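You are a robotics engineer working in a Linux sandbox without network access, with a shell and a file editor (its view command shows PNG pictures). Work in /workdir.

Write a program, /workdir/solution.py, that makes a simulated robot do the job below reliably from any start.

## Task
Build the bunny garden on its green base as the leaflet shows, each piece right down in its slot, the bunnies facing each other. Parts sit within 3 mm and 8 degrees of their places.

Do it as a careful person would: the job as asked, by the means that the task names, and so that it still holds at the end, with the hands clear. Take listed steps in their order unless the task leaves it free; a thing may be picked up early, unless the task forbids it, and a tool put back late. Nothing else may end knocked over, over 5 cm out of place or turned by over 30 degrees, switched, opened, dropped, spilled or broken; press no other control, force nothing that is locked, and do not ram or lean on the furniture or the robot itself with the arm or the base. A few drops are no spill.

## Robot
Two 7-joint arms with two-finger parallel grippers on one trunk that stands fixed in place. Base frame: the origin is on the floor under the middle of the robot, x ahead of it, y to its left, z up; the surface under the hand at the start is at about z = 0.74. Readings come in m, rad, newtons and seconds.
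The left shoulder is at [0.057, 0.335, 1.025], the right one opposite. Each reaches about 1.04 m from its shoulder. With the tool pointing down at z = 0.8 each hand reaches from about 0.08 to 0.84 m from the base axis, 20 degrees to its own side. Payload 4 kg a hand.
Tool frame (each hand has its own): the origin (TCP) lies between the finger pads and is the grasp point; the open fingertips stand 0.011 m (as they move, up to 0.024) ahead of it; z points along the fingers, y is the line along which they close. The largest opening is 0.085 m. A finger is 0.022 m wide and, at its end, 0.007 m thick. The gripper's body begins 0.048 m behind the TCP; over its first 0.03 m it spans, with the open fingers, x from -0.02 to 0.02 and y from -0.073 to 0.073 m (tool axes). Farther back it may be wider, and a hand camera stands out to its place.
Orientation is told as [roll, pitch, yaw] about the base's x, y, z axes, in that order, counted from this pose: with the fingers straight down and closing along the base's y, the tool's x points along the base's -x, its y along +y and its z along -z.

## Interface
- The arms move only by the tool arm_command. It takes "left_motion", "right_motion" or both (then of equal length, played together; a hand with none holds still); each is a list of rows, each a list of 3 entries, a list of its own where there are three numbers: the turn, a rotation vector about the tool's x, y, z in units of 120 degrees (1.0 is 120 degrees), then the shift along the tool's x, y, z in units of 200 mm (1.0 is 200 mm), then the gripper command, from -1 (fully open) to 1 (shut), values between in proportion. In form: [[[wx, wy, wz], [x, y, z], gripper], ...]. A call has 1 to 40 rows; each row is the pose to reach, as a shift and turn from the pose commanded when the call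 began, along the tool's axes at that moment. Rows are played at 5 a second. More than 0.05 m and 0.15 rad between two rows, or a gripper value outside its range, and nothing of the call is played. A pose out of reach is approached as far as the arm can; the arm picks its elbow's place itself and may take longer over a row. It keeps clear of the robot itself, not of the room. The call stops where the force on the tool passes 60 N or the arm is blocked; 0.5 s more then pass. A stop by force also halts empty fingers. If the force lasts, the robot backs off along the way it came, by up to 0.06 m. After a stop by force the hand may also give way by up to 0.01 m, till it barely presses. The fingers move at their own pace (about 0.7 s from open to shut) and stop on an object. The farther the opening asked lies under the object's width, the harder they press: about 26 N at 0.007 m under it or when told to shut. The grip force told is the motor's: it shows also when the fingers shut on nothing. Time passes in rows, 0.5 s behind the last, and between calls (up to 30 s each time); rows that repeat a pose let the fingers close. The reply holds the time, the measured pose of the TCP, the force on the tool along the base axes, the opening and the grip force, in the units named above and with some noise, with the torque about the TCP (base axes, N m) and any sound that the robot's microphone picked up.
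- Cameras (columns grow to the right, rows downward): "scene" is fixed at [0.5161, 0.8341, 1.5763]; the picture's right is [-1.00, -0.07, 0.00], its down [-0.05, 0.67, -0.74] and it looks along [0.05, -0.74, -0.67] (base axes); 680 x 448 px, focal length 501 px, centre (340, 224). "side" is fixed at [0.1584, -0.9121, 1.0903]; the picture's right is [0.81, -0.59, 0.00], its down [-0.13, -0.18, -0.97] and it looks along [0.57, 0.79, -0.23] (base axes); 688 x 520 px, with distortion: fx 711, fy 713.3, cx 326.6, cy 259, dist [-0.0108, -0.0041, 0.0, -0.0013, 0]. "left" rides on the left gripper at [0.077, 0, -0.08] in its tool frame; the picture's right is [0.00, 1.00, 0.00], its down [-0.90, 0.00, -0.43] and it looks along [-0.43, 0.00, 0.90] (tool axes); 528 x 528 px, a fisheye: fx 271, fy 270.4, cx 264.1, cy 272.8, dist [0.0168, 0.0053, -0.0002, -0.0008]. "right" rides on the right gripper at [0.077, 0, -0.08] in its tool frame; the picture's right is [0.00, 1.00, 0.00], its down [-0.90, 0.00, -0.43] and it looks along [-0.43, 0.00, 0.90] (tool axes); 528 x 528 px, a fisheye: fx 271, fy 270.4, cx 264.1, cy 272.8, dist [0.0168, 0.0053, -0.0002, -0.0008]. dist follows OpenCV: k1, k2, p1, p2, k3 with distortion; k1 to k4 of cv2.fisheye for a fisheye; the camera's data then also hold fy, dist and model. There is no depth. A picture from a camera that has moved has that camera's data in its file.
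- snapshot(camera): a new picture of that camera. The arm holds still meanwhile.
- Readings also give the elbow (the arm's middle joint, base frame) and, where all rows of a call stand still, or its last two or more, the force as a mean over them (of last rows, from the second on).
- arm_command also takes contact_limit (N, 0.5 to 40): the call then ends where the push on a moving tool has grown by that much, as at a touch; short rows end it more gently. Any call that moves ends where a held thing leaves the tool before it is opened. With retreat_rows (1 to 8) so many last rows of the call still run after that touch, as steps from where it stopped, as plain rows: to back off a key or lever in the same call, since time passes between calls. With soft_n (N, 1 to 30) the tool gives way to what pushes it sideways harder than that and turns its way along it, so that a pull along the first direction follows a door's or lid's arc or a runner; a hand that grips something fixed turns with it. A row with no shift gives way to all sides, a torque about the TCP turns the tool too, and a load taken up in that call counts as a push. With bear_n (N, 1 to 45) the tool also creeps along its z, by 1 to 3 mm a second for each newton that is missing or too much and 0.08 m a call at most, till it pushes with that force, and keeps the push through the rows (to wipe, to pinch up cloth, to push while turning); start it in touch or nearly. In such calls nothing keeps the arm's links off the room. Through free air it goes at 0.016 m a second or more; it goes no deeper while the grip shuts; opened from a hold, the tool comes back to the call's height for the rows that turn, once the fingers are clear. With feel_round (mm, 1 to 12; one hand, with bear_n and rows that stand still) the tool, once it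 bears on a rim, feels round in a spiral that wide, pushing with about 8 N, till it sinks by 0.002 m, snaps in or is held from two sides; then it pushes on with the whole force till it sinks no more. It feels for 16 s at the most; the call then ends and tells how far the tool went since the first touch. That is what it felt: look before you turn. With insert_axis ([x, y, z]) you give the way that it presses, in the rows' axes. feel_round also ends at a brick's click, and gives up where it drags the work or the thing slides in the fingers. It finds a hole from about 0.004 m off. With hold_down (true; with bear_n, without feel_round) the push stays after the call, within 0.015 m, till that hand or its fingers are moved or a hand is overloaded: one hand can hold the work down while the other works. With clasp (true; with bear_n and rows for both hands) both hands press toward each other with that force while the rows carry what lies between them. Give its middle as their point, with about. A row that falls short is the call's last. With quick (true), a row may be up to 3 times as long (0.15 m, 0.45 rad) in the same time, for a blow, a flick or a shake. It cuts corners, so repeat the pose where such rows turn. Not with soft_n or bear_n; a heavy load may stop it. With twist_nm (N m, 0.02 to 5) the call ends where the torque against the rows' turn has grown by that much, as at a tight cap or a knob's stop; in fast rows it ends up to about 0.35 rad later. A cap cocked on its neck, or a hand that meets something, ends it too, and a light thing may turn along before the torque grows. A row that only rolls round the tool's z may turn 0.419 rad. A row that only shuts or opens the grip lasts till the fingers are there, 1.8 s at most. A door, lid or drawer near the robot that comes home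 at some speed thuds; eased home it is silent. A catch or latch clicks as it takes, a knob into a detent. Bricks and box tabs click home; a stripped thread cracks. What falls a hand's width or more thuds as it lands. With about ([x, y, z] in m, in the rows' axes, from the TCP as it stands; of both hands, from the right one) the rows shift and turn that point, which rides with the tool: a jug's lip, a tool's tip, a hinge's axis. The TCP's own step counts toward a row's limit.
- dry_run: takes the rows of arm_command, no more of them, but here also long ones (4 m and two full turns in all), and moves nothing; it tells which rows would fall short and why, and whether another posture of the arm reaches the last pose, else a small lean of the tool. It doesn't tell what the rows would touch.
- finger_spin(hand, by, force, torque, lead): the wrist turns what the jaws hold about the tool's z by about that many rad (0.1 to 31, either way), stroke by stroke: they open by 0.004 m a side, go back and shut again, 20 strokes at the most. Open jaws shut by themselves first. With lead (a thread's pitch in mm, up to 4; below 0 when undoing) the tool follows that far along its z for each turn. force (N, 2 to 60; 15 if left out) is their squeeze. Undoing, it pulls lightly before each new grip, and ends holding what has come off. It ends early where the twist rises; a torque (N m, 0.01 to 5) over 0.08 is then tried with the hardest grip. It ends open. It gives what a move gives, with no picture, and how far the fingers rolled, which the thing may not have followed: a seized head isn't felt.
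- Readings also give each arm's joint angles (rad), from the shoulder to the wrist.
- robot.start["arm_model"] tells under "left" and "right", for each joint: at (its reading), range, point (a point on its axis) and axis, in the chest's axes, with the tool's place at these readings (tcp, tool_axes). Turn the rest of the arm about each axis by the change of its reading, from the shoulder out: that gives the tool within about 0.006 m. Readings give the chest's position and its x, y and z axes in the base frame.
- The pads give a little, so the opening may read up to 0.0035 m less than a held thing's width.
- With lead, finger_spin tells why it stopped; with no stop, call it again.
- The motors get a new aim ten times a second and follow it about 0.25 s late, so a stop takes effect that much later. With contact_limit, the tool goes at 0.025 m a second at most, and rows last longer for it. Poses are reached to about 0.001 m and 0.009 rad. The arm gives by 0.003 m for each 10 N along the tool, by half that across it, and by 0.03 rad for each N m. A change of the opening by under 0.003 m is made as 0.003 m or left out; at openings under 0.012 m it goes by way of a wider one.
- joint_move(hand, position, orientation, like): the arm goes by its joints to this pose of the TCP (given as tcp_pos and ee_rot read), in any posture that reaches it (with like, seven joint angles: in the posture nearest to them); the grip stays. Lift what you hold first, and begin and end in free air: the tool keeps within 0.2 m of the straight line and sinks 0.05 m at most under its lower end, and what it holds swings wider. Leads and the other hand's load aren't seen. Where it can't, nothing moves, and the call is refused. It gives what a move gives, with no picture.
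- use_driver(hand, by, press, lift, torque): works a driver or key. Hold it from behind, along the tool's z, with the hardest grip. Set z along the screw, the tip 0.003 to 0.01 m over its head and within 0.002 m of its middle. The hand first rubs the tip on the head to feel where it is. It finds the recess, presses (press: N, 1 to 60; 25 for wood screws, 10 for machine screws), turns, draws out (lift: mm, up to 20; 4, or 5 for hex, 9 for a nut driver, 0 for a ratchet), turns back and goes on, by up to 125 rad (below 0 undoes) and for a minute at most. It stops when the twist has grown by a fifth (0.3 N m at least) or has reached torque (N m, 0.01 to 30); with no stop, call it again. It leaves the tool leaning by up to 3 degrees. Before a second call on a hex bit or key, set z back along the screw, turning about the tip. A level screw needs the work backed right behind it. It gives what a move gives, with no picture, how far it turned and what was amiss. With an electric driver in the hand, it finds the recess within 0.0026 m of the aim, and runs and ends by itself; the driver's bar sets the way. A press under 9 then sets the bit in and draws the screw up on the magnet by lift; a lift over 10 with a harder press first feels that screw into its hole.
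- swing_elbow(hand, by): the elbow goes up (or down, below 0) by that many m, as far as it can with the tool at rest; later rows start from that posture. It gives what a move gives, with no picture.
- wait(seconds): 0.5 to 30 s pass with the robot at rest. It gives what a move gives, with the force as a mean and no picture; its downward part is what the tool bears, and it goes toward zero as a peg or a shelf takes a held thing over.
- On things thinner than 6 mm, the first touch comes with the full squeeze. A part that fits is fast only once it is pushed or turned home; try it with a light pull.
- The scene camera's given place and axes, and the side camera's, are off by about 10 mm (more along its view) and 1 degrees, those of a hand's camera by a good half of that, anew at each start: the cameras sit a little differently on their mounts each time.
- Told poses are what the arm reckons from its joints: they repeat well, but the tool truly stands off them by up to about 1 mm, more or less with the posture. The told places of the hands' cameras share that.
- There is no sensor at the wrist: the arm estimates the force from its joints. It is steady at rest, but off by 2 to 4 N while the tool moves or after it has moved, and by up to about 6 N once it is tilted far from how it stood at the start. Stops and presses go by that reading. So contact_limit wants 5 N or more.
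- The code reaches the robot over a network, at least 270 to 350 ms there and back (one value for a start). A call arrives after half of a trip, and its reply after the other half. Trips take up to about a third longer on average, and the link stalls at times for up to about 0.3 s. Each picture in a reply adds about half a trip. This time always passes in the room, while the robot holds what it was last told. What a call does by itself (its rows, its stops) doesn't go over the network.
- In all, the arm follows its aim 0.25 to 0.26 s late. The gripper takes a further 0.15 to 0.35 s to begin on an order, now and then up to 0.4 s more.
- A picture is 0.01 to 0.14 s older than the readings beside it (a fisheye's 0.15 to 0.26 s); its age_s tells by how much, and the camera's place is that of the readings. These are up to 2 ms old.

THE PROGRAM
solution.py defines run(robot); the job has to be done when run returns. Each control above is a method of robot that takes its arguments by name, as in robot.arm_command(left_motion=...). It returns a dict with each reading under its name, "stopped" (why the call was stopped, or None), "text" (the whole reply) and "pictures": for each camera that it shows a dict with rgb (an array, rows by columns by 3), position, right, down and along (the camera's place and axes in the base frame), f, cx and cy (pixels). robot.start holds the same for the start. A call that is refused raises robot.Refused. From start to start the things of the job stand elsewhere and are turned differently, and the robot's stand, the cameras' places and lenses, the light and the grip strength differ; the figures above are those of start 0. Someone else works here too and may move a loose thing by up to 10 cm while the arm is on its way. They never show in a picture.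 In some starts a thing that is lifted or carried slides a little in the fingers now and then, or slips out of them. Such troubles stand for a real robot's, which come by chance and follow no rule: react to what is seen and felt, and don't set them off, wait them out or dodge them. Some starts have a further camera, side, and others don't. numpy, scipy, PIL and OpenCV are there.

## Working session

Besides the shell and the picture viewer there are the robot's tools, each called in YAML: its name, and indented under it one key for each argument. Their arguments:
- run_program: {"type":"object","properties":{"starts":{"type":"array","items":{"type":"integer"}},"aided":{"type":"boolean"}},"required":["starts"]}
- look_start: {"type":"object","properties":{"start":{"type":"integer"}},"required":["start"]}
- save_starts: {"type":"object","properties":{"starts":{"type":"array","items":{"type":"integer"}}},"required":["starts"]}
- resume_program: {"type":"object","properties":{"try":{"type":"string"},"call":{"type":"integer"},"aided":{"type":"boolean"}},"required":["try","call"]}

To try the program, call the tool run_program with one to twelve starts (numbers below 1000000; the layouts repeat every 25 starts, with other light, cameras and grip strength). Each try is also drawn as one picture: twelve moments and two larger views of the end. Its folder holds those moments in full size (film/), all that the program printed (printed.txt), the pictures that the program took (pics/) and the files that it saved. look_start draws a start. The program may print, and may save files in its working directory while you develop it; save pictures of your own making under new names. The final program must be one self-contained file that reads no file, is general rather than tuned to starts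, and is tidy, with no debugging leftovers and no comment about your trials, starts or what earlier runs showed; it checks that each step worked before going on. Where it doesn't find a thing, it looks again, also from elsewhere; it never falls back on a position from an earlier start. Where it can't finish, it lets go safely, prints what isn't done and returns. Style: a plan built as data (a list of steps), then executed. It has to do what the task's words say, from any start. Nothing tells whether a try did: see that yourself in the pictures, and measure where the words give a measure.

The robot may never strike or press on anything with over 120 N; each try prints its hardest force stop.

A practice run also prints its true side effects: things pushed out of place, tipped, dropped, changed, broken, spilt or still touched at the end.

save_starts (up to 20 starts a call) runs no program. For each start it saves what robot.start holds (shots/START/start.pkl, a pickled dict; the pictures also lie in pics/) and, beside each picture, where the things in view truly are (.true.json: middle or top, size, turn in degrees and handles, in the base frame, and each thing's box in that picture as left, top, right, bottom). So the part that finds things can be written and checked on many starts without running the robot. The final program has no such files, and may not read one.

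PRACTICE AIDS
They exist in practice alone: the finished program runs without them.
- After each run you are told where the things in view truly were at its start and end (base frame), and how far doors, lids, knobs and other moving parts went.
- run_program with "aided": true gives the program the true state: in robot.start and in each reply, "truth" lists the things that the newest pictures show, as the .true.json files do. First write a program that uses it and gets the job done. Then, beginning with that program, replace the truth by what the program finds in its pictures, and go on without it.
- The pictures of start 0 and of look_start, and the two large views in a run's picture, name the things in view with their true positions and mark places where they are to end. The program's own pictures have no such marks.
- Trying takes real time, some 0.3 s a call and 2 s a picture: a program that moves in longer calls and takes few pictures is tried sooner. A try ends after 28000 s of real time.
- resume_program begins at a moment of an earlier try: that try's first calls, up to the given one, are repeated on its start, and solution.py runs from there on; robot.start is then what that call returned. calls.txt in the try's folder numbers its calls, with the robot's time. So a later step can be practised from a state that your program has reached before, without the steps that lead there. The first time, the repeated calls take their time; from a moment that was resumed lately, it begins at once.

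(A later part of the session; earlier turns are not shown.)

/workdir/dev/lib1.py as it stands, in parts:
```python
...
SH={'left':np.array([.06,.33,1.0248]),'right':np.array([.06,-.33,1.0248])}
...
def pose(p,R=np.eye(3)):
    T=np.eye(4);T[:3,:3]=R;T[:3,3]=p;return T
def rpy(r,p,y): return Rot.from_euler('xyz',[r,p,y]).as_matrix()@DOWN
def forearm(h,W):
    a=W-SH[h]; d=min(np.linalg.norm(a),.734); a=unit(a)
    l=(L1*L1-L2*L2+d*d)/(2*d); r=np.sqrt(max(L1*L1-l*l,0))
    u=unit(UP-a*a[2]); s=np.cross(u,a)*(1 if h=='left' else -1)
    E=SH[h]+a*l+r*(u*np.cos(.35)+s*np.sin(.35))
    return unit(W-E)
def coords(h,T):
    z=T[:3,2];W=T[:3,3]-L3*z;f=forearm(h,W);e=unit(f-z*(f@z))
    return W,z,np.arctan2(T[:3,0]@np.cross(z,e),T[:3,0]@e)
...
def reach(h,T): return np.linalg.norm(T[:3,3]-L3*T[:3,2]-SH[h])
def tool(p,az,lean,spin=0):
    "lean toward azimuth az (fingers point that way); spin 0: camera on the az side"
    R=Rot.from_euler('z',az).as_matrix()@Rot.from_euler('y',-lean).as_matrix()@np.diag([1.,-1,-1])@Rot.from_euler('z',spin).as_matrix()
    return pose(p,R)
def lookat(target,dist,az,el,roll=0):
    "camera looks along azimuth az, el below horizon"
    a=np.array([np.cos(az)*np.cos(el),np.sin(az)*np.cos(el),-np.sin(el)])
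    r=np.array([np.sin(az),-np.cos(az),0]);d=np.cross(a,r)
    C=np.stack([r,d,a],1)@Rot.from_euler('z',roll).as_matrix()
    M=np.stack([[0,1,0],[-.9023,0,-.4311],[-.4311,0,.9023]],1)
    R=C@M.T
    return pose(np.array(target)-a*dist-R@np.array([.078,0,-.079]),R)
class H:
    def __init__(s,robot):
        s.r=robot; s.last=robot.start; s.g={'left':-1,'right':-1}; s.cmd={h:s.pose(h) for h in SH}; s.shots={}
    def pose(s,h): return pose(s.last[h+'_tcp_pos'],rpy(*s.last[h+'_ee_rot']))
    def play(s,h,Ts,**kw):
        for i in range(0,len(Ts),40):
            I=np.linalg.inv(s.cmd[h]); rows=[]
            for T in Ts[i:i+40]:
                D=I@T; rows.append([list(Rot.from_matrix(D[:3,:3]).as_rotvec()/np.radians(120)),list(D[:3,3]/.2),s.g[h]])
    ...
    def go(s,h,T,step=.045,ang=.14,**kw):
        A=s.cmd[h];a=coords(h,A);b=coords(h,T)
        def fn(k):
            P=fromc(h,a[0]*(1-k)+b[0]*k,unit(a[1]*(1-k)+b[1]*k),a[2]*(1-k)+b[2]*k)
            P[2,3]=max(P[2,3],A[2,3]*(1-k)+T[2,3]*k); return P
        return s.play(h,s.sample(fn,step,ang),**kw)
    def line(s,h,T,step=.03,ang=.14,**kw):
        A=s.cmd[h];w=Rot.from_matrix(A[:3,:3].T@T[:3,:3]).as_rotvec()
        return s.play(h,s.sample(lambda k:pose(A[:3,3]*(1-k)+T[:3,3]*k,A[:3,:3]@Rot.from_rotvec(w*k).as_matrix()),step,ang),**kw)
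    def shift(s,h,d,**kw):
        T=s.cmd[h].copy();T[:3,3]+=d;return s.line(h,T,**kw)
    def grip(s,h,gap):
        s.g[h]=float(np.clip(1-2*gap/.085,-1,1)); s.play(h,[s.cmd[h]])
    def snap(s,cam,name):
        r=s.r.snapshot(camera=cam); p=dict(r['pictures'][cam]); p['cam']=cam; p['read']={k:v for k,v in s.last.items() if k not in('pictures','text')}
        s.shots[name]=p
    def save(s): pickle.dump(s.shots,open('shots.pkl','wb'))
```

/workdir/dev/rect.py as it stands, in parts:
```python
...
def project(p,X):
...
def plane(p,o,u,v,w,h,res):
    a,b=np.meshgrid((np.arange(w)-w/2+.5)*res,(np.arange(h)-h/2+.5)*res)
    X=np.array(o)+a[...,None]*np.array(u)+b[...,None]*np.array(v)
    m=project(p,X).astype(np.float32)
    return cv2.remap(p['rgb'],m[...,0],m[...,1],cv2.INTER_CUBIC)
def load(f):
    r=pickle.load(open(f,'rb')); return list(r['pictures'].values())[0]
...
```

```bash
cd /workdir; cat >> dev/lib1.py <<'E'
def bend(h,T):
    W,z,q=coords(h,T); return np.arccos(forearm(h,W)@z)
def okay(h,T,zmin=0): return reach(h,T)<.71 and .55<bend(h,T)<1.85 and abs(coords(h,T)[2])<2.3 and T[2,3]>zmin
def view(h,target,dist,az,el,roll,zmin=.8):
    for d in sorted(range(-180,180,10),key=abs):
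        T=lookat(target,dist,np.radians(az),np.radians(el),np.radians(roll+d))
        if okay(h,T,zmin): return T
E
cat dev/lib1.py > solution.py; cat >> solution.py <<'E'
B=np.array([.634,-.06,.76])
RV=[((0,0),.2,30,105,0),((0,0),.2,30,100,50),((0,0),.2,30,90,90),((0,0),.22,30,70,90),((0,0),.2,30,100,-40),((0,0),.2,30,90,-90),((0,0),.22,30,70,-90),((0,0),.22,90,70,0),((0,0),.22,-40,70,0),((0,0),.22,30,120,0),
    ((0.03,-.06),.14,0,100,0),((0.03,.06),.14,30,95,0),((-0.04,.06),.14,0,100,0),((-0.04,-.06),.14,0,100,0)]
LV=[((0,0),.24,-30,100,0),((0,0),.24,-30,90,50),((0,0),.24,-30,75,90),((0,0),.24,-30,90,-50),((0,0),.24,-30,75,-90),((0,0),.26,-90,75,0),((0,0),.26,30,75,0),((0,0),.26,-30,115,0)]
def run(robot):
    h=H(robot)
    try: job(h)
    finally: h.save()
def job(h):
    r=np.radians
    h.go('left',tool([.5,.5,1.02],0,0))
    h.go('right',tool([.55,-.15,1.0],r(20),0))
    for k,(off,d,az,el,roll) in enumerate(RV):
        T=view('right',B+[*off,0],d,az,el,roll,.795)
        if T is not None: h.go('right',T); h.snap('right',f'rb{k}')
    h.shift('right',[0,0,.05])
    for d in [(.001,0,0),(.001,0,0),(-.001,0,0),(-.001,0,0),(0,.0005,0),(0,.0005,0),(0,-.0005,0),(0,-.0005,0),(0,0,-.01),(0,0,-.01),(0,0,.02)]:
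        h.shift('right',np.array(d))
    h.shift('right',[0,0,.1])
    h.go('right',tool([.5,-.4,1.0],0,0))
    h.go('left',tool([.55,0.05,1.0],r(-30),0))
    for k,(off,d,az,el,roll) in enumerate(LV):
        T=view('left',B+[*off,0],d,az,el,roll,.885)
        if T is not None: h.go('left',T); h.snap('left',f'lb{k}')
    h.go('left',tool([.5,.3,1.0],-r(10),0))
    G=np.array([.5,-.08,1.05])
    h.go('left',view('left',G,.25,-90,20,0))
    for spin in (0,90):
        h.go('right',tool(G-[0,0,.07],r(90-spin),0))
        for gap in (.085,.04,.01):
            h.grip('right',gap); h.snap('left',f'g{spin}_{int(gap*1000)}'); h.snap('right',f'own{spin}_{int(gap*1000)}')
E
python3 - <<'E'
exec(open('/workdir/solution.py').read())
np.set_printoptions(precision=3,suppress=True)
def pr(h,T): print(None if T is None else (T[:3,3],T[:3,2],round(reach(h,T),3),round(bend(h,T),2),round(coords(h,T)[2],2)))
for off,d,az,el,roll in RV: pr('right',view('right',B+[*off,0],d,az,el,roll,.795))
for off,d,az,el,roll in LV: pr('left',view('left',B+[*off,0],d,az,el,roll,.885))
pr('left',view('left',[.5,-.08,1.05],.25,-90,20,0))
E
```

```text
(array([ 0.625, -0.065,  0.861]), array([ 0.158,  0.091, -0.983]), np.float64(0.585), np.float64(0.91), np.float64(0.2))
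(array([ 0.614, -0.039,  0.858]), array([ 0.266, -0.228, -0.937]), np.float64(0.607), np.float64(1.16), np.float64(1.39))
(array([ 0.616, -0.029,  0.855]), array([ 0.216, -0.373, -0.902]), np.float64(0.652), np.float64(1.4), np.float64(2.06))
(array([ 0.613, -0.114,  0.866]), array([ 0.116,  0.557, -0.822]), np.float64(0.527), np.float64(0.67), np.float64(-2.16))
(array([ 0.636, -0.086,  0.858]), array([ 0.007,  0.324, -0.946]), np.float64(0.605), np.float64(0.97), np.float64(-0.88))
(array([ 0.652, -0.091,  0.855]), array([-0.216,  0.373, -0.902]), np.float64(0.679), np.float64(1.41), np.float64(-1.85))
(array([ 0.618, -0.111,  0.868]), array([ 0.052,  0.528, -0.848]), np.float64(0.555), np.float64(0.8), np.float64(-2.21))
(array([ 0.634, -0.133,  0.856]), array([ 0.   ,  0.714, -0.7  ]), np.float64(0.576), np.float64(0.95), np.float64(-1.93))
(array([ 0.578, -0.013,  0.856]), array([ 0.547, -0.459, -0.7  ]), np.float64(0.578), np.float64(1.34), np.float64(2.27))
(array([ 0.657, -0.047,  0.878]), array([-0.067, -0.039, -0.997]), np.float64(0.703), np.float64(1.56), np.float64(0.04))
(array([ 0.634, -0.12 ,  0.801]), array([ 0.268,  0.   , -0.963]), np.float64(0.54), np.float64(0.7), np.float64(0.96))
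(array([ 0.633, -0.011,  0.798]), array([ 0.336,  0.107, -0.936]), np.float64(0.553), np.float64(0.61), np.float64(0.79))
(array([0.564, 0.   , 0.801]), array([ 0.268,  0.   , -0.963]), np.float64(0.54), np.float64(0.76), np.float64(1.25))
(array([ 0.564, -0.12 ,  0.801]), array([ 0.268,  0.   , -0.963]), np.float64(0.477), np.float64(0.62), np.float64(1.2))
(array([ 0.623, -0.054,  0.899]), array([ 0.232, -0.134, -0.963]), np.float64(0.623), np.float64(0.98), np.float64(-0.35))
(array([ 0.628, -0.024,  0.895]), array([ 0.075, -0.425, -0.902]), np.float64(0.607), np.float64(0.86), np.float64(0.98))
(array([ 0.622, -0.011,  0.89 ]), array([-0.013, -0.49 , -0.872]), np.float64(0.612), np.float64(0.94), np.float64(1.87))
(array([ 0.6  , -0.072,  0.895]), array([ 0.405,  0.147, -0.902]), np.float64(0.628), np.float64(1.17), np.float64(-1.58))
(array([ 0.576, -0.066,  0.887]), array([ 0.528,  0.163, -0.833]), np.float64(0.582), np.float64(1.1), np.float64(-2.27))
(array([0.634, 0.015, 0.9  ]), array([ 0.  , -0.65, -0.76]), np.float64(0.596), np.float64(0.9), np.float64(1.59))
(array([ 0.569, -0.098,  0.9  ]), array([ 0.563,  0.325, -0.76 ]), np.float64(0.635), np.float64(1.37), np.float64(-1.97))
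None
(array([0.477, 0.066, 1.073]), array([ 0.277, -0.961,  0.002]), np.float64(0.336), np.float64(1.18), np.float64(2.24))
```

run_program:
  starts: [1]

```text
start 1: the program ran to its end; ended at 139 s after 81 calls; force stops 0; side effects: none; picture: runs/005_start1/film.png
truly, at the start (base frame, m): garden base middle [0.634, -0.06, 0.75], turned -95.0 degrees; picket fence middle [0.585, 0.278, 0.771], turned -90.0 degrees; picket fence middle [0.629, 0.278, 0.771], turned -90.0 degrees; picket fence middle [0.673, 0.278, 0.771], turned -90.0 degrees; picket fence middle [0.717, 0.278, 0.771], turned -90.0 degrees; hutch door wall middle [0.585, 0.144, 0.782], turned -90.0 degrees; hutch window wall middle [0.629, 0.144, 0.782], turned -90.0 degrees; hutch roof middle [0.71, -0.393, 0.776], turned -90.0 degrees; green tree half middle [0.673, 0.144, 0.799], turned -90.0 degrees; pink tree half middle [0.717, 0.144, 0.799], turned -90.0 degrees; wooden carrot middle [0.541, -0.279, 0.769], turned 55.0 degrees; wooden carrot middle [0.58, -0.316, 0.772], turned -90.0 degrees; wooden carrot middle [0.543, -0.236, 0.769], turned 121.0 degrees; wooden carrot middle [0.759, -0.264, 0.769], turned -19.0 degrees; black garden bunny middle [0.623, -0.328, 0.775], turned -112.0 degrees; beige garden bunny middle [0.732, -0.313, 0.775], turned 1.0 degrees
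truly, at the end (base frame, m): garden base middle [0.634, -0.06, 0.75], turned -95.0 degrees; picket fence middle [0.585, 0.278, 0.771], turned -90.0 degrees; picket fence middle [0.629, 0.278, 0.771], turned -90.0 degrees; picket fence middle [0.673, 0.278, 0.771], turned -90.0 degrees; picket fence middle [0.717, 0.278, 0.771], turned -90.0 degrees; hutch door wall middle [0.585, 0.144, 0.782], turned -90.0 degrees; hutch window wall middle [0.629, 0.144, 0.782], turned -90.0 degrees; hutch roof middle [0.71, -0.393, 0.776], turned -90.0 degrees; green tree half middle [0.673, 0.144, 0.799], turned -90.0 degrees; pink tree half middle [0.717, 0.144, 0.799], turned -90.0 degrees; wooden carrot middle [0.541, -0.279, 0.769], turned 55.0 degrees; wooden carrot middle [0.58, -0.316, 0.772], turned -90.0 degrees; wooden carrot middle [0.543, -0.236, 0.769], turned 121.0 degrees; wooden carrot middle [0.759, -0.264, 0.769], turned -19.0 degrees; black garden bunny middle [0.623, -0.328, 0.775], turned -112.0 degrees; beige garden bunny middle [0.732, -0.313, 0.775], turned 1.0 degrees
 100.0 real 5.2 ["left joints allow a turn about the tool's z of: [2.443, -4.887]"]
left 27 [ 0.569 -0.098  0.9  ] err [-0.1  0.   0.4] [-0.005 -0.005  0.003] reach 0.635 q7 -1.97/-1.75 F [1.6, -1.8, -1.3] gap 0.0852 None t 106.8 real 4.6 ["left joints allow a turn about the tool's z of: [5.061, -2.094]"]
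left 14 [0.5 0.3 1. ] err [-0.4  0.6  0.3] [-0.004 -0.004 -0.002] reach 0.525 q7 -0.19/0.07 F [3.2, -0.3, -1.5] gap 0.0852 None t 111.0 real 3.0 ["left joints allow a turn about the tool's z of: [4.014, -4.189]"]
left 18 [0.477 0.066 1.073] err [ 0.3  0.4 -0.4] [-0.003  0.001  0.003] reach 0.336 q7 2.24/2.28 F [2.2, -2.0, -2.3] gap 0.0852 None t 115.5 real 3.2 ["left joints allow a turn about the tool's z of: [0.698, -6.283]"]
right 12 [ 0.5  -0.08  0.98] err [ 0.1 -0.9  0.5] [ 0.002  0.001 -0.   ] reach 0.571 q7 -0.79/0.96 F [2.8, -1.9, -2.3] gap 0.0852 None t 119.5 real 3.3 ["right joints allow a turn about the tool's z of: [4.887, -2.793]"]
right 1 [ 0.5  -0.08  0.98] err [ 0.1 -0.1  0.9] [ 0.002  0.001 -0.   ] reach 0.571 q7 -0.79/0.96 F [2.7, -2.0, -1.9] gap 0.0852 None t 121.3 real 1.6 ["right joints allow a turn about the tool's z of: [4.887, -2.793]"]
right 1 [ 0.5  -0.08  0.98] err [-0.1  0.1  0.6] [ 0.002  0.001 -0.   ] reach 0.571 q7 -0.79/0.96 F [2.6, -2.1, -1.9] gap 0.0404 None t 124.0 real 1.3 ["right joints allow a turn about the tool's z of: [4.887, -2.793]"]
right 1 [ 0.5  -0.08  0.98] err [-0.1  0.2  0.6] [ 0.002  0.001 -0.   ] reach 0.571 q7 -0.79/0.96 F [2.4, -2.2, -2.1] gap 0.0104 None t 126.7 real 1.6 ["right joints allow a turn about the tool's z of: [4.887, -2.793]"]
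right 12 [ 0.5  -0.08  0.98] err [-0.1 -0.7 -0.1] [ 0.002 -0.002  0.002] reach 0.571 q7 0.78/-0.45 F [0.9, -1.0, -1.9] gap 0.0104 None t 131.0 real 3.2 ["right joints allow a turn about the tool's z of: [3.316, -4.363]"]
right 1 [ 0.5  -0.08  0.98] err [-0.2 -0.7  0. ] [ 0.002 -0.002 -0.   ] reach 0.571 q7 0.78/-0.45 F [0.7, -0.8, -1.4] gap 0.0852 None t 132.9 real 1.8 ["right joints allow a turn about the tool's z of: [3.316, -4.363]"]
right 1 [ 0.5  -0.08  0.98] err [-0.2 -0.7  0.1] [ 0.002 -0.002 -0.   ] reach 0.571 q7 0.78/-0.45 F [0.6, -0.7, -1.4] gap 0.0396 None t 135.6 real 1.5 ["right joints allow a turn about the tool's z of: [3.316, -4.363]"]
right 1 [ 0.5  -0.08  0.98] err [-0.2 -0.7  0.1] [ 0.002 -0.002 -0.   ] reach 0.571 q7 0.78/-0.45 F [0.7, -0.8, -1.4] gap 0.0096 None t 138.3 real 1.4 ["right joints allow a turn about the tool's z of: [3.316, -4.363]"]
```

```bash
cd /workdir; cut -c1-118 runs/005_start1/printed.txt | sed 's/gap.*//' | head -32; python3 -c "
import sys; sys.path.insert(0,'dev')
from rect import *
S=pickle.load(open('runs/005_start1/shots.pkl','rb')); print(list(S))
ims=[S[n]['rgb'] for n in ['rb0','rb10','g0_85','g0_10','g90_85','g90_10']]
save('view/a.png',np.vstack([np.hstack(ims[:3]),np.hstack(ims[3:])]))
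"
```

```text
left 23 [0.5  0.5  1.02] err [0.2 0.1 0. ] [-0.    -0.005 -0.   ] reach 0.562 q7 0.11/0.33 F [2.4, 0.3, -1.9] 
right 21 [ 0.55 -0.15  1.  ] err [-0.2 -0.4  0.1] [-0.004  0.001  0.002] reach 0.595 q7 0.24/-0.17 F [0.9, -0.7, -1.7]
right 4 [ 0.625 -0.065  0.861] err [-0.6 -0.1  0. ] [-0.001  0.002 -0.   ] reach 0.585 q7 0.20/-0.14 F [1.5, -0.7, -2.
right 8 [ 0.614 -0.039  0.858] err [ 0.3 -0.4 -0.1] [ 0.    -0.006  0.004] reach 0.607 q7 1.39/-1.15 F [1.8, 0.9, -2.1
right 6 [ 0.616 -0.029  0.855] err [ 0.1 -0.4  0. ] [ 0.002 -0.002 -0.004] reach 0.652 q7 2.06/-1.80 F [1.2, 0.4, -0.9
right 31 [ 0.613 -0.114  0.866] err [ 0.1 -0.3  0.6] [-0.    -0.002  0.005] reach 0.527 q7 -2.16/1.46 F [2.4, -0.7, -2
right 8 [ 0.636 -0.086  0.858] err [ 0.4  0.5 -0.1] [-0.001 -0.003 -0.001] reach 0.605 q7 -0.88/0.68 F [0.9, -0.3, -1.
right 7 [ 0.652 -0.091  0.855] err [-0.4 -0.2 -0.2] [-0.003  0.     0.002] reach 0.679 q7 -1.85/1.61 F [1.0, -0.6, -3.
right 3 [ 0.618 -0.111  0.868] err [0.1 0.4 0.2] [-0.001 -0.001  0.002] reach 0.555 q7 -2.21/1.61 F [1.6, -0.2, -2.1] 
right 6 [ 0.634 -0.133  0.856] err [ 0.3 -0.   0.9] [ 0.003 -0.    -0.001] reach 0.576 q7 -1.93/1.35 F [1.4, -1.2, -1.
right 32 [ 0.578 -0.013  0.856] err [ 0.   0.2 -0.7] [-0.002 -0.002  0.002] reach 0.578 q7 2.27/-1.70 F [1.7, -0.8, -0
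right 12 [ 0.657 -0.047  0.878] err [0.  0.7 0.1] [ 0.    -0.001  0.002] reach 0.703 q7 0.04/0.08 F [1.0, 0.4, -1.5] g
right 6 [ 0.634 -0.12   0.801] err [-0.2  0.4  0.5] [-0.004  0.001 -0.003] reach 0.540 q7 0.96/-0.40 F [3.3, -0.6, -1.
right 3 [ 0.633 -0.011  0.798] err [-0.5 -0.2  0.1] [-0.007 -0.002  0.001] reach 0.553 q7 0.79/-0.26 F [2.2, -0.9, -0.
right 3 [0.564 0.    0.801] err [0.1 0.1 0.7] [ 0.002 -0.003  0.006] reach 0.540 q7 1.25/-0.64 F [2.5, -0.1, -0.1] 
right 3 [ 0.564 -0.12   0.801] err [0.1 0.5 0.2] [ 0.    -0.003  0.006] reach 0.477 q7 1.20/-0.45 F [3.3, 0.0, -2.8] g
right 2 [ 0.564 -0.12   0.851] err [-0.4 -0.5 -0.4] [ 0.    -0.003  0.006] reach 0.487 q7 1.08/-0.44 F [0.7, 0.9, -2.3
right 1 [ 0.565 -0.12   0.851] err [-0.3 -0.3  0. ] [ 0.    -0.003  0.006] reach 0.488 q7 1.07/-0.44 F [0.5, 0.3, -1.8
right 1 [ 0.566 -0.12   0.851] err [-0.3 -0.4 -0.2] [ 0.    -0.003  0.006] reach 0.489 q7 1.07/-0.44 F [0.8, 0.2, -1.4
right 1 [ 0.565 -0.12   0.851] err [-0.4 -0.3 -0.1] [ 0.    -0.003  0.006] reach 0.488 q7 1.07/-0.44 F [0.7, 0.6, -1.0
right 1 [ 0.564 -0.12   0.851] err [-0.3 -0.1 -0.2] [ 0.    -0.003  0.006] reach 0.487 q7 1.08/-0.44 F [0.6, 0.4, -0.9
right 1 [ 0.564 -0.12   0.851] err [-0.1  0.6  0.2] [ 0.    -0.003  0.006] reach 0.487 q7 1.08/-0.45 F [0.5, -0.1, -0.
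right 1 [ 0.564 -0.119  0.851] err [-0.1 -0.1  0.1] [ 0.    -0.003  0.006] reach 0.487 q7 1.08/-0.45 F [0.5, 0.0, -0.7
right 1 [ 0.564 -0.12   0.851] err [-0.1  0.4  0.2] [ 0.    -0.003  0.006] reach 0.487 q7 1.08/-0.45 F [0.4, 0.0, -0.8
right 1 [ 0.564 -0.12   0.851] err [-0.4 -0.3  0.1] [ 0.    -0.003  0.006] reach 0.487 q7 1.08/-0.44 F [0.3, -0.2, -0.
right 1 [ 0.564 -0.12   0.841] err [0.3 0.2 0. ] [ 0.    -0.003  0.006] reach 0.485 q7 1.10/-0.45 F [2.4, 0.3, -1.2] g
right 1 [ 0.564 -0.12   0.831] err [-0.6  0.   0.2] [ 0.    -0.003  0.006] reach 0.482 q7 1.12/-0.45 F [2.2, 0.7, -1.4
right 1 [ 0.564 -0.12   0.851] err [-0.4 -0.2  0. ] [ 0.    -0.003  0.007] reach 0.487 q7 1.08/-0.44 F [1.6, 0.0, -1.7
right 4 [ 0.564 -0.12   0.951] err [-0.5  0.1  0.1] [ 0.    -0.001  0.006] reach 0.522 q7 0.89/-0.44 F [2.8, 0.4, -0.6
right 7 [ 0.5 -0.4  1. ] err [-0.1 -0.9  0.3] [ 0.003 -0.004  0.004] reach 0.529 q7 0.13/0.25 F [1.4, 0.0, -0.5] 
left 11 [0.55 0.05 1.  ] err [ 0.6 -0.8 -0.4] [ 0.003 -0.004  0.004] reach 0.632 q7 -0.20/-0.14 F [1.6, 1.0, -0.3] 
left 4 [ 0.623 -0.054  0.899] err [0.5 0.1 0.2] [-0.    -0.001 -0.004] reach 0.623 q7 -0.35/-0.25 F [0.4, 1.0, -1.0] g
['rb0', 'rb1', 'rb2', 'rb3', 'rb4', 'rb5', 'rb6', 'rb7', 'rb8', 'rb9', 'rb10', 'rb11', 'rb12', 'rb13', 'lb0', 'lb1', 'lb2', 'lb3', 'lb4', 'lb5', 'lb6', 'g0_85', 'own0_85', 'g0_40', 'own0_40', 'g0_10', 'own0_10', 'g90_85', 'own90_85', 'g90_40', 'own90_40', 'g90_10', 'own90_10']
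```

View /workdir/view/a.png

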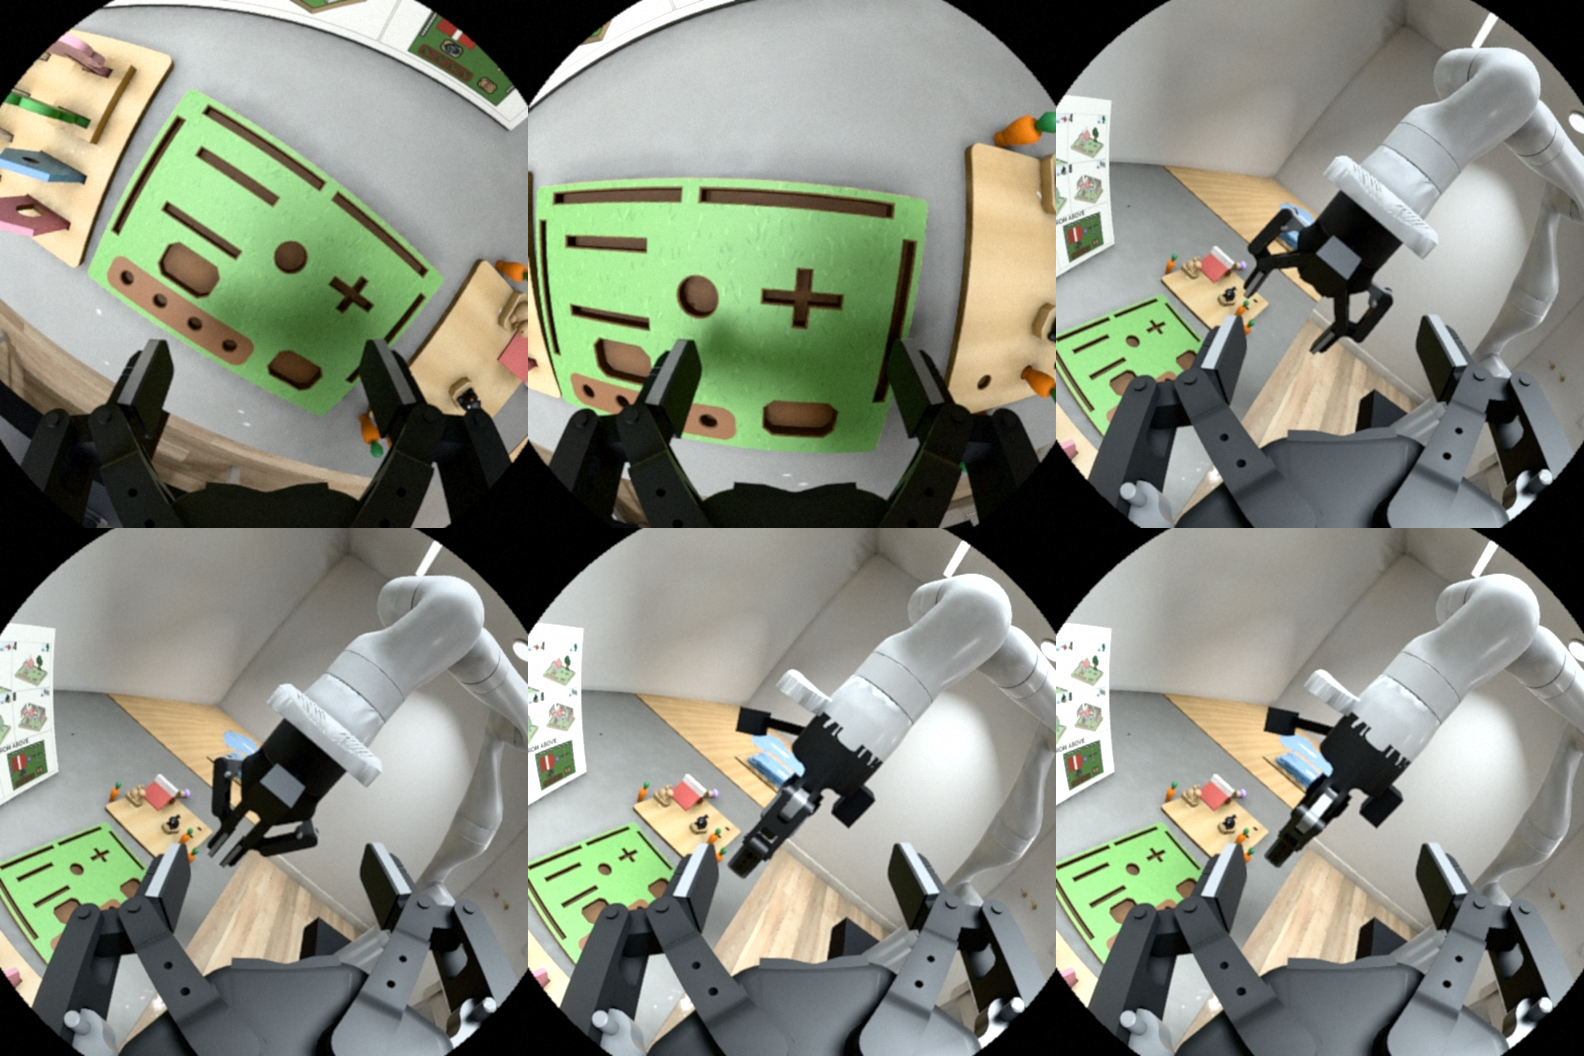

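```bash
cd /workdir; cat >> dev/rect.py <<'E'
def grid(im,res,step=10,o=(0,0),col=(255,255,0),flip=True):
    "draws mm ticks; res in mm/px; o = coordinates (mm) of the picture's middle"
    im=im.copy(); h,w=im.shape[:2]; ov=im.copy(); sg=-1 if flip else 1
    for v in range(-2000,2001,step):
        x=int(round(w/2-.5+(v-o[0])/res)); y=int(round(h/2-.5+sg*(v-o[1])/res))
        if 0<=x<w: cv2.line(ov,(x,0),(x,h),col,1); cv2.putText(im,str(v),(x-10,12),0,.38,(255,0,0),1,cv2.LINE_AA); cv2.putText(ov,str(v),(x-10,12),0,.38,(255,0,0),1,cv2.LINE_AA)
        if 0<=y<h: cv2.line(ov,(0,y),(w,y),col,1); cv2.putText(im,str(v),(0,y+4),0,.38,(255,0,0),1,cv2.LINE_AA); cv2.putText(ov,str(v),(0,y+4),0,.38,(255,0,0),1,cv2.LINE_AA)
    return cv2.addWeighted(im,.72,ov,.28,0)
E
python3 -c "
import sys; sys.path.insert(0,'dev')
from rect import *
S=pickle.load(open('runs/005_start1/shots.pkl','rb'))
a=np.radians(-95);u=np.array([np.cos(a),np.sin(a),0]);v=np.array([np.sin(a),-np.cos(a),0])
save('view/a.png',grid(plane(S['rb0'],[.634,-.06,.76],u,v,1400,1000,.0002),.2))
"
```

```text
(no output)
```

View /workdir/view/a.png

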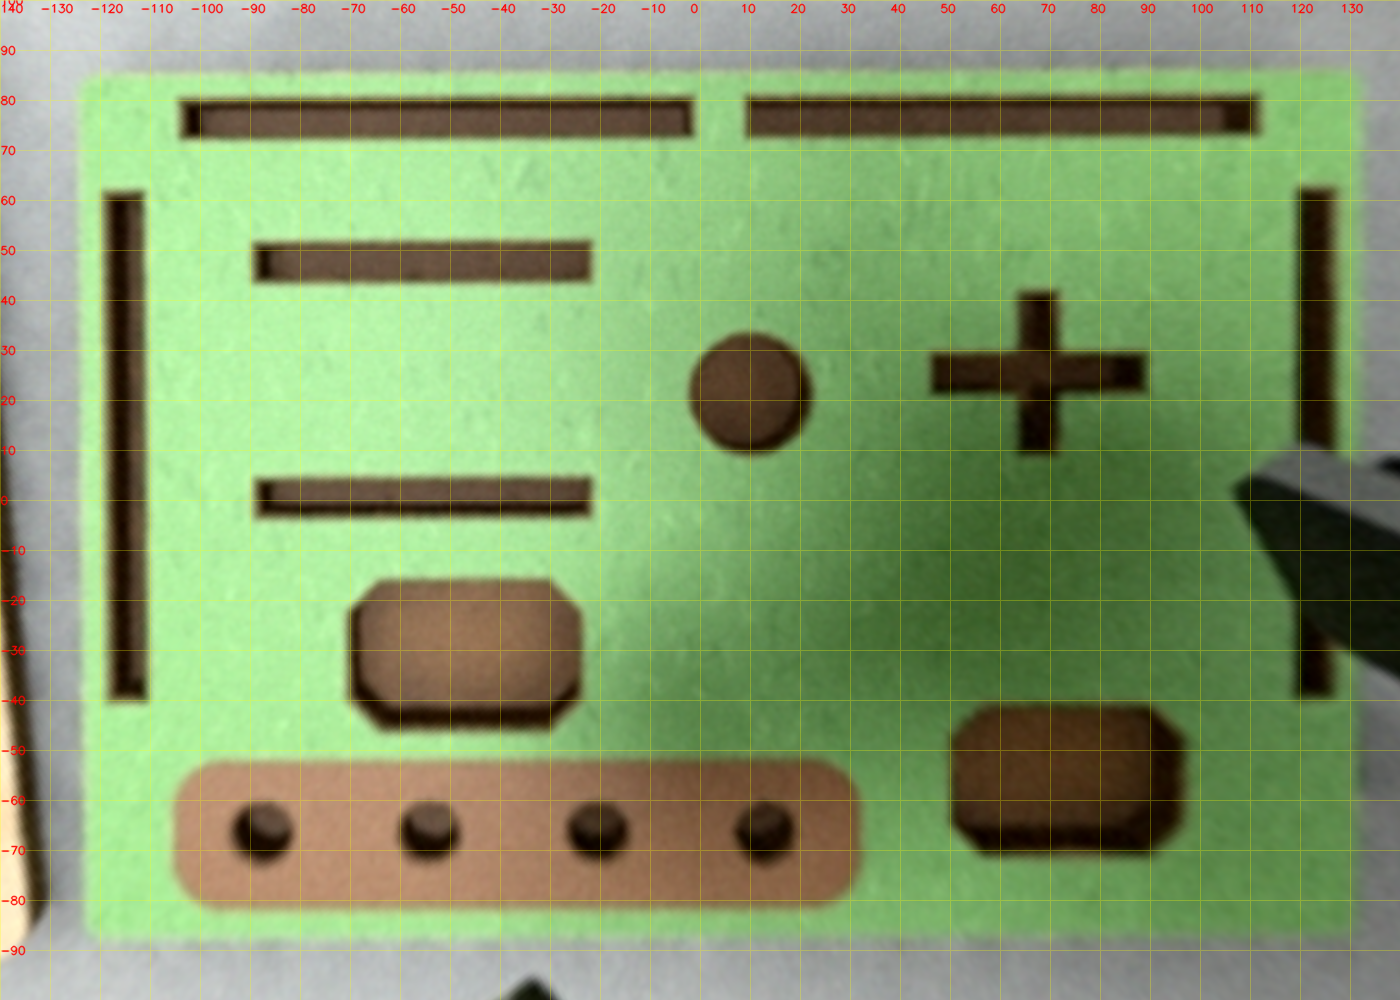

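```bash
cd /workdir; cat > dev/ba.py <<'E'
import sys; sys.path.insert(0,'dev')
from rect import *
from scipy.spatial.transform import Rotation as Rot
from scipy.optimize import least_squares
from scipy.ndimage import map_coordinates, gaussian_filter1d
np.set_printoptions(precision=2,suppress=True,linewidth=160)
def campose(p):
    T=np.eye(4); T[:3,:3]=Rot.from_matrix(np.stack([p['right'],p['down'],p['along']],1)).as_matrix(); T[:3,3]=p['position']; return T
def se3(v):
    T=np.eye(4); T[:3,:3]=Rot.from_rotvec(v[3:]/1000).as_matrix(); T[:3,3]=v[:3]/1000; return T
def corrected(p,E):
    C=campose(p)@E; return dict(p,position=C[:3,3],right=C[:3,0],down=C[:3,1],along=C[:3,2])
G0=[('r',-55,75.5,100,8),('r',55,75.5,100,8),('r',-116,11,8,100),('r',116.5,11,8,100),('r',-58,47,66,8),('r',-58,1,66,8),('c',6,21.5,24,24),
   ('x',62.5,25.5,42,8),('y',62.5,25.5,8,32),('o',-49.6,-30,46,30),('o',68.3,-54.3,46,30),('c',-89.4,-64.4,12,12),('c',-56.8,-64.4,12,12),('c',-24,-64.4,12,12),('c',9,-64.4,12,12)]
def pts(kind,x,y,a,b,a0,b0):
    P=[];N=[]
    if kind=='c':
        t=np.arange(20)*np.pi/10; N=np.c_[np.cos(t),np.sin(t)]; return np.array([x,y])+N*[a/2,b/2],N
    m=8.5 if kind=='o' else 2.2
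    for s in(-1,1):
        for t in np.linspace(-(a0/2-m),a0/2-m,max(3,int(a0/3))):
            if kind=='x' and abs(t)<6.5: continue
            P.append((x+t,y+s*b/2));N.append((0,s))
        for t in np.linspace(-(b0/2-m),b0/2-m,max(3,int(b0/3))):
            if kind=='y' and abs(t)<6.5: continue
            P.append((x+s*a/2,y+t));N.append((s,0))
    return np.array(P),np.array(N,float)
def model(g):
    o=[pts(G[0],*v,G[3],G[4]) for G,v in zip(G0,g)]
    return np.vstack([a for a,b in o]),np.vstack([b for a,b in o])
def world(P,b):
    c,s=np.cos(b[3]/1000),np.sin(b[3]/1000)
    return np.c_[b[0]+c*P[:,0]-s*P[:,1],b[1]+s*P[:,0]+c*P[:,1],b[2]+b[4]/1000*P[:,0]+b[5]/1000*P[:,1]]/1000
def measure(p,b,g,K):
    P,N=model(g); u=project(p,world(P,b)); t=project(p,world(P+.1*np.c_[-N[:,1],N[:,0]],b))-u; n0=project(p,world(P+.1*N,b))-u
    n=np.c_[t[:,1],-t[:,0]]; n/=np.linalg.norm(n,axis=1,keepdims=True); n*=np.sign((n*n0).sum(1))[:,None]
    s=np.arange(-K-3,K+3.01,.25); q=u[:,None]+s[None,:,None]*n[:,None]
    im=p['rgb'].astype(np.float32); pr=cv2.remap(im,q[...,0].astype(np.float32),q[...,1].astype(np.float32),cv2.INTER_CUBIC)
    gr=gaussian_filter1d(pr[...,1],3,axis=1,order=1)*4; gr[:,:12]=0; gr[:,-12:]=0
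    i=np.clip(gr.argmax(1),12,len(s)-13); r=np.arange(len(i)); a,b_,c=gr[r,i-1],gr[r,i],gr[r,i+1]
    off=s[i]+.25*.5*(a-c)/np.minimum(a-2*b_+c,-1e-6)
    ins=pr[r,i-8]; ok=(b_>8)&(i>12)&(i<len(s)-13)&(np.hypot(u[:,0]-264,u[:,1]-272)<265)&(ins[:,0]>=ins[:,1])&(u[:,1]>5)
    return u+off[:,None]*n,n,ok
def solve(shots,free=True,g=None,perview=False,b0=(634,-60,760,-95*17.4533,0,0)):
    g=np.array([G[1:] for G in G0],float) if g is None else g
    x=np.r_[np.zeros(6),b0,g.ravel(),np.zeros(6*len(shots))]; x0=x.copy(); ng=g.size
    def cams(x): return [corrected(p,se3(x[:6])@se3(x[12+ng+6*k:18+ng+6*k])) for k,p in enumerate(shots)]
    for it,K in enumerate([12,8,4,3,2,2]):
        M=[measure(p,x[6:12],x[12:12+ng].reshape(-1,4),K) for p in cams(x)]
        idx=list(range(12))+(list(range(12,12+ng)) if free and it>2 else [])+(list(range(12+ng,len(x))) if perview and it>1 else [])
        def res(y):
            z=x.copy(); z[idx]=y; P,_=model(z[12:12+ng].reshape(-1,4)); X=world(P,z[6:12])
            return np.concatenate([((project(p,X[ok])-e[ok])*n[ok]).sum(1) for p,(e,n,ok) in zip(cams(z),M)]+[(z-x0)[12:12+ng]*.05,z[12+ng:]*np.tile([.5,.5,.5,.3,.3,.3],len(shots))])
        r=least_squares(res,x[idx],loss='cauchy',f_scale=max(K/6,.3),max_nfev=12); x[idx]=r.x
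    print('n',len(r.fun),'median',np.median(abs(r.fun)),'mount',x[:6],'base',x[6:12],x[9]/17.4533)
    return x[:6],x[6:12],x[12:12+ng].reshape(-1,4),x[12+ng:].reshape(-1,6)
if __name__=='__main__':
    S=pickle.load(open('runs/005_start1/shots.pkl','rb'))
    R=[S[k] for k in S if k[:2]=='rb'];L=[S[k] for k in S if k[:2]=='lb']
    e,b,g,v=solve(R,False); e,b,g,v=solve(R); print(g)
    e,b,g,v=solve(R,True,g,True); print(g); print(v)
    el,bl,_,v=solve(L,False,g); el,bl,_,v=solve(L,False,g,True)
    pickle.dump(dict(right=se3(e),left=se3(el),g=g),open('dev/cal1.pkl','wb'))
E
time python3 dev/ba.py; python3 - <<'E'
import pickle,numpy as np
exec(open('/workdir/dev/lib1.py').read())
np.set_printoptions(precision=4,suppress=True)
for h in SH:
  A=[]
  for s in range(25):
    d=pickle.load(open(f'/workdir/shots/{s}/start.pkl','rb'));p=d['pictures'][h];R=rpy(*d[h+'_ee_rot'])
    A.append(np.r_[R.T@(p['position']-d[h+'_tcp_pos']),R.T@p['along'],p['f'],p['cx'],p['cy'],p['dist'][0],p['rgb'].shape[0]])
  print(h,np.mean(A,0),np.std(A,0))
E
```

```text
n 8507 median 0.33030016731945966 mount [-0.26 -5.22  3.46 -8.85 -7.38  3.21] base [  634.75   -60.28   759.34 -1661.93     2.05    -1.29] -95.22168362166582
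n 8521 median 0.26371999146768615 mount [-0.5  -5.36  3.54 -9.33 -6.4   3.7 ] base [  634.68   -60.28   759.23 -1660.43     3.64     3.57] -95.13557962551023
[[ -54.89   75.38   99.86    7.84]
 [  55.1    75.37   99.73    7.83]
 [-116.09   11.34    7.53   99.82]
 [ 116.32   11.47    7.6    99.8 ]
 [ -57.79   47.37   65.83    8.  ]
 [ -57.85    1.32   66.02    8.03]
 [   6.17   21.39   24.02   23.92]
 [  62.22   25.41   41.85    7.97]
 [  62.28   25.39    7.85   31.96]
 [ -49.83  -29.67   46.06   30.1 ]
 [  68.32  -54.63   45.94   30.1 ]
 [ -89.75  -64.61   11.73   11.8 ]
 [ -56.69  -64.63   11.95   11.93]
 [ -23.76  -64.66   12.08   12.11]
 [   9.25  -64.63   12.     12.19]]
n 8517 median 0.1561025299104118 mount [-0.48 -4.72  3.66 -6.68 -6.51 -0.34] base [  634.69   -60.4    759.5  -1655.58     0.68     2.96] -94.85763020987486
[[ -54.74   75.2    99.63    7.82]
 [  55.06   75.22   99.73    7.79]
 [-115.83   11.32    7.53   99.49]
 [ 116.23   11.31    7.52   99.69]
 [ -57.73   47.25   65.75    7.92]
 [ -57.75    1.34   65.79    7.93]
 [   6.13   21.32   23.95   23.82]
 [  62.14   25.31   41.84    7.91]
 [  62.18   25.31    7.81   31.88]
 [ -49.76  -29.59   45.9    29.99]
 [  68.07  -54.59   45.88   30.02]
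 [ -89.6   -64.45   11.69   11.73]
 [ -56.66  -64.42   11.9    11.92]
 [ -23.84  -64.44   12.08   12.11]
 [   9.09  -64.48   12.05   12.12]]
[[-0.26  0.27  0.6  -0.1  -0.12 -0.67]
 [ 0.04  0.57  0.1   1.43 -0.33  0.43]
 [-0.1   0.07 -0.12  1.94 -0.36  1.21]
 [ 0.25 -0.1  -0.24 -0.17  0.25  0.48]
 [-0.09  0.14  0.01  0.33 -0.14 -0.55]
 [-0.24  0.17 -0.23  0.79 -0.22 -0.94]
 [ 0.05  0.09  0.01 -0.22  0.45  1.58]
 [ 0.28 -0.21 -0.44 -0.42  0.24  1.27]
 [ 0.07  0.17  0.25  0.05  0.62 -0.16]
 [-0.48 -0.22 -0.   -0.76  1.93 -0.37]
 [ 0.04 -0.22 -0.27  1.66 -1.83  0.  ]
 [-0.29  0.13  0.38 -0.38  3.18 -1.08]
 [ 0.45 -0.36  0.07 -1.91 -0.    0.19]
 [ 0.27 -0.52  0.05 -0.22 -1.1  -0.07]]
n 4322 median 0.15248570570453507 mount [ -6.7    2.57 -11.56  -5.04   5.01  -4.11] base [  634.75   -60.28   759.02 -1655.83     1.07     0.5 ] -94.87217143591683
n 4319 median 0.1318768300799668 mount [ -6.4    2.59 -11.32  -5.05   4.03  -4.47] base [  634.75   -60.3    758.78 -1655.31     0.56     1.21] -94.84195631372975
left [  0.077    0.0003  -0.0789  -0.4302  -0.0002   0.9027 271.     264.1
 272.8      0.0168 528.    ] [0.0002 0.0002 0.0002 0.001  0.0008 0.0005 0.     0.     0.     0.
 0.    ]
right [  0.0782   0.0005  -0.0792  -0.4303  -0.0001   0.9027 271.     264.1
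 272.8      0.0168 528.    ] [0.0001 0.0001 0.0002 0.001  0.001  0.0005 0.     0.     0.     0.
 0.    ]
real	0m29.184s
user	0m43.578s
sys	0m0.405s
```

```bash
cd /workdir
sed -i 's/^class H:/LOG=open("log.txt","w")\ndef print(*a): LOG.write(" ".join(map(str,a))+"\\n"); LOG.flush()\nclass H:/' dev/lib1.py
cat dev/lib1.py > solution.py; cat >> solution.py <<'E'
def run(robot):
    h=H(robot)
    try: job(h)
    finally: h.save()
r=np.radians
BY=r(-94.85)
def B(x,y,z): return np.array([.6347+(x*np.cos(BY)-y*np.sin(BY))/1000,-.0603+(x*np.sin(BY)+y*np.cos(BY))/1000,z])
def settle(h,hand): h.play(hand,[h.cmd[hand]]*2)
def job(h):
    h.go('left',tool([.5,.3,1.02],0,0))
    h.go('right',tool([.55,-.3,1.0],0,0))
    k=0
    for tgt,d,az,el,roll in [((.623,-.328,.77),.17,0,100,0),((.623,-.328,.775),.16,-22,45,0),((.623,-.328,.775),.16,68,50,0),((.732,-.313,.775),.16,0,100,0),((.732,-.313,.775),.16,0,55,0),((.732,-.313,.775),.16,90,55,0),
                             ((.69,-.48,.755),.14,0,100,0),((.69,-.48,.755),.15,0,60,0),((.56,-.28,.77),.15,0,45,0)]:
        T=view('right',tgt,d,az,el,roll,.80); k+=1
        if T is not None:
            h.go('right',pose(T[:3,3]+[0,0,.06],T[:3,:3])); h.line('right',T); settle(h,'right'); h.snap('right',f't{k}'); h.shift('right',[0,0,.06])
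    S=np.array([.55,.05,1.0])
    V=lookat(S-[0,0,.035],.15,r(90),r(0),r(90))
    h.go('right',tool([.5,-.25,1.0],r(45),0))
    V=view('right',S-[0,0,.035],.16,90,5,180,.86)
    h.go('right',V)
    for name,x,y,z in [('door',.585,.144,.822),('window',.629,.144,.822),('green',.673,.144,.855),('pink',.717,.144,.855),('fence',.585,.278,.80)]:
        P=tool([x+.0007,y-.0003,z+.004],r(-90),0)
        h.g['left']=1-2*.025/.085
        h.go('left',pose([x-.02,y,.95],P[:3,:3])); h.line('left',pose(P[:3,3]+[0,0,.04],P[:3,:3])); h.snap('left',name+'_pre'); h.line('left',P)
        h.grip('left',0); h.snap('left',name+'_grip'); h.shift('left',[0,0,.03],step=.015); h.shift('left',[-.02,0,.06])
        h.go('left',tool(S,0,0)); settle(h,'left'); h.snap('right',name+'_show'); h.snap('left',name+'_own')
        h.go('left',pose(P[:3,3]+[-.02,0,.09],P[:3,:3])); h.shift('left',[.02,0,-.07]); settle(h,'left'); h.line('left',pose(P[:3,3]-[0,0,.004],P[:3,:3]),step=.005,contact_limit=8)
        h.grip('left',.025); h.shift('left',[0,0,.06])
    h.go('left',tool([.5,.3,1.02],0,0))
    h.go('right',tool([.6,-.3,1.0],0,0))
    for name,x,y,z,az,gap in [('roof',.71,-.393,.811,0,.035),('black',.623,-.328,.781,-112+180,.045),('carrot',.58,-.316,.80,90,.03)]:
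        P=tool([x+.0007,y-.0003,z],r(az),0)
        h.g['right']=1-2*gap/.085
        h.go('right',pose([x,y,.9],P[:3,:3])); h.line('right',P); h.grip('right',0); h.snap('right',name+'_grip'); h.shift('right',[0,0,.1])
        S=np.array([.55,-.05,1.0])
        h.go('right',tool(S,0,0))
        h.go('left',view('left',S-[0,0,.025],.15,-90,5,180,.86))
        for k,(a,l,sp) in enumerate([(0,0,0),(90,0,0),(45,0,0),(90,55,0),(90,55,90)]):
            h.go('right',tool(S,r(a),r(l),r(sp))); settle(h,'right'); h.snap('left',f'{name}_show{k}')
        h.snap('right',name+'_own')
        h.go('right',pose(P[:3,3]+[0,0,.1],P[:3,:3])); h.shift('right',[0,0,-.085]); h.line('right',pose(P[:3,3]-[0,0,.004],P[:3,:3]),step=.005,contact_limit=8)
        h.grip('right',gap); h.shift('right',[0,0,.1])
E
python3 - <<'E'
import os; os.chdir('/tmp')
import builtins
exec(open('/workdir/solution.py').read())
np.set_printoptions(precision=3,suppress=True)
def pr(h,T): builtins.print(None if T is None else (T[:3,3],T[:3,2],round(float(reach(h,T)),3),round(float(bend(h,T)),2),round(float(coords(h,T)[2]),2)))
pr('right',view('right',[.55,.05,.965],.16,90,5,180,.86))
pr('left',view('left',[.55,-.05,.975],.15,-90,5,180,.86))
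for tgt,d,az,el,roll in [((.623,-.328,.77),.17,0,100,0),((.623,-.328,.775),.16,-22,45,0),((.623,-.328,.775),.16,68,50,0),((.732,-.313,.775),.16,0,100,0),((.732,-.313,.775),.16,0,55,0),((.732,-.313,.775),.16,90,55,0),
                             ((.69,-.48,.755),.14,0,100,0),((.69,-.48,.755),.15,0,60,0),((.56,-.28,.77),.15,0,45,0)]: pr('right',view('right',tgt,d,az,el,roll,.80))
for a,l,sp in [(0,0,0),(90,0,0),(45,0,0),(90,55,0),(90,55,90)]: pr('right',tool([.55,-.05,1],r(a),r(l),r(sp)))
E
```

```text
(array([ 0.55 , -0.002,  1.006]), array([ 0.   ,  0.861, -0.508]), 0.513, 0.9, 1.16)
(array([ 0.55 , -0.008,  1.015]), array([-0.   , -0.861, -0.508]), 0.517, 0.9, -1.19)
(array([ 0.599, -0.328,  0.84 ]), array([ 0.268,  0.   , -0.963]), 0.47, 0.58, 0.58)
(array([ 0.563, -0.338,  0.801]), array([ 0.873,  0.05 , -0.486]), 0.245, 1.45, 1.95)
(array([ 0.575, -0.362,  0.806]), array([ 0.625,  0.551, -0.553]), 0.383, 0.62, -2.29)
(array([ 0.706, -0.313,  0.836]), array([ 0.268,  0.   , -0.963]), 0.574, 0.76, 0.41)
None
(array([ 0.72 , -0.373,  0.801]), array([ 0.147,  0.849, -0.507]), 0.689, 1.44, -1.83)
None
None
(array([ 0.528, -0.316,  0.802]), array([ 0.638,  0.431, -0.638]), 0.297, 0.62, 1.62)
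(array([ 0.55, -0.05,  1.  ]), array([ 0.,  0., -1.]), 0.632, 1.44, 0.72)
(array([ 0.55, -0.05,  1.  ]), array([ 0.,  0., -1.]), 0.632, 1.44, -0.85)
(array([ 0.55, -0.05,  1.  ]), array([ 0.,  0., -1.]), 0.632, 1.44, -0.06)
(array([ 0.55, -0.05,  1.  ]), array([ 0.   ,  0.819, -0.574]), 0.514, 0.94, -1.92)
(array([ 0.55, -0.05,  1.  ]), array([ 0.   ,  0.819, -0.574]), 0.514, 0.94, -0.35)
```

```bash
cd /workdir; python3 - <<'E'
import sys; sys.path.insert(0,'dev')
from ba import *
c=pickle.load(open('dev/cal1.pkl','rb'))
p=corrected(load('runs/004_start1/tray1.pkl'),c['right'])
np.set_printoptions(precision=4)
print(onz(p,(82,250),.754),onz(p,(124,258),.751))
s=open('solution.py').read()
a=s.index("    for tgt,d,az,el,roll in"); b=s.index("        T=view('right',tgt")
s=s[:a]+"    for tgt,d,az,el,roll in [((.623,-.328,.77),.17,0,100,0),((.732,-.313,.775),.16,0,100,0),((.732,-.313,.775),.18,90,70,0),((.69,-.48,.755),.16,0,110,0)]:\n"+s[b:]
s=s.replace(".16,90,5,180",".18,90,0,180").replace(".15,-90,5,180",".17,-90,0,180")
open('solution.py','w').write(s)
E
```

```text
[ 0.6823 -0.5183  0.754 ] [ 0.6932 -0.4696  0.751 ]
```

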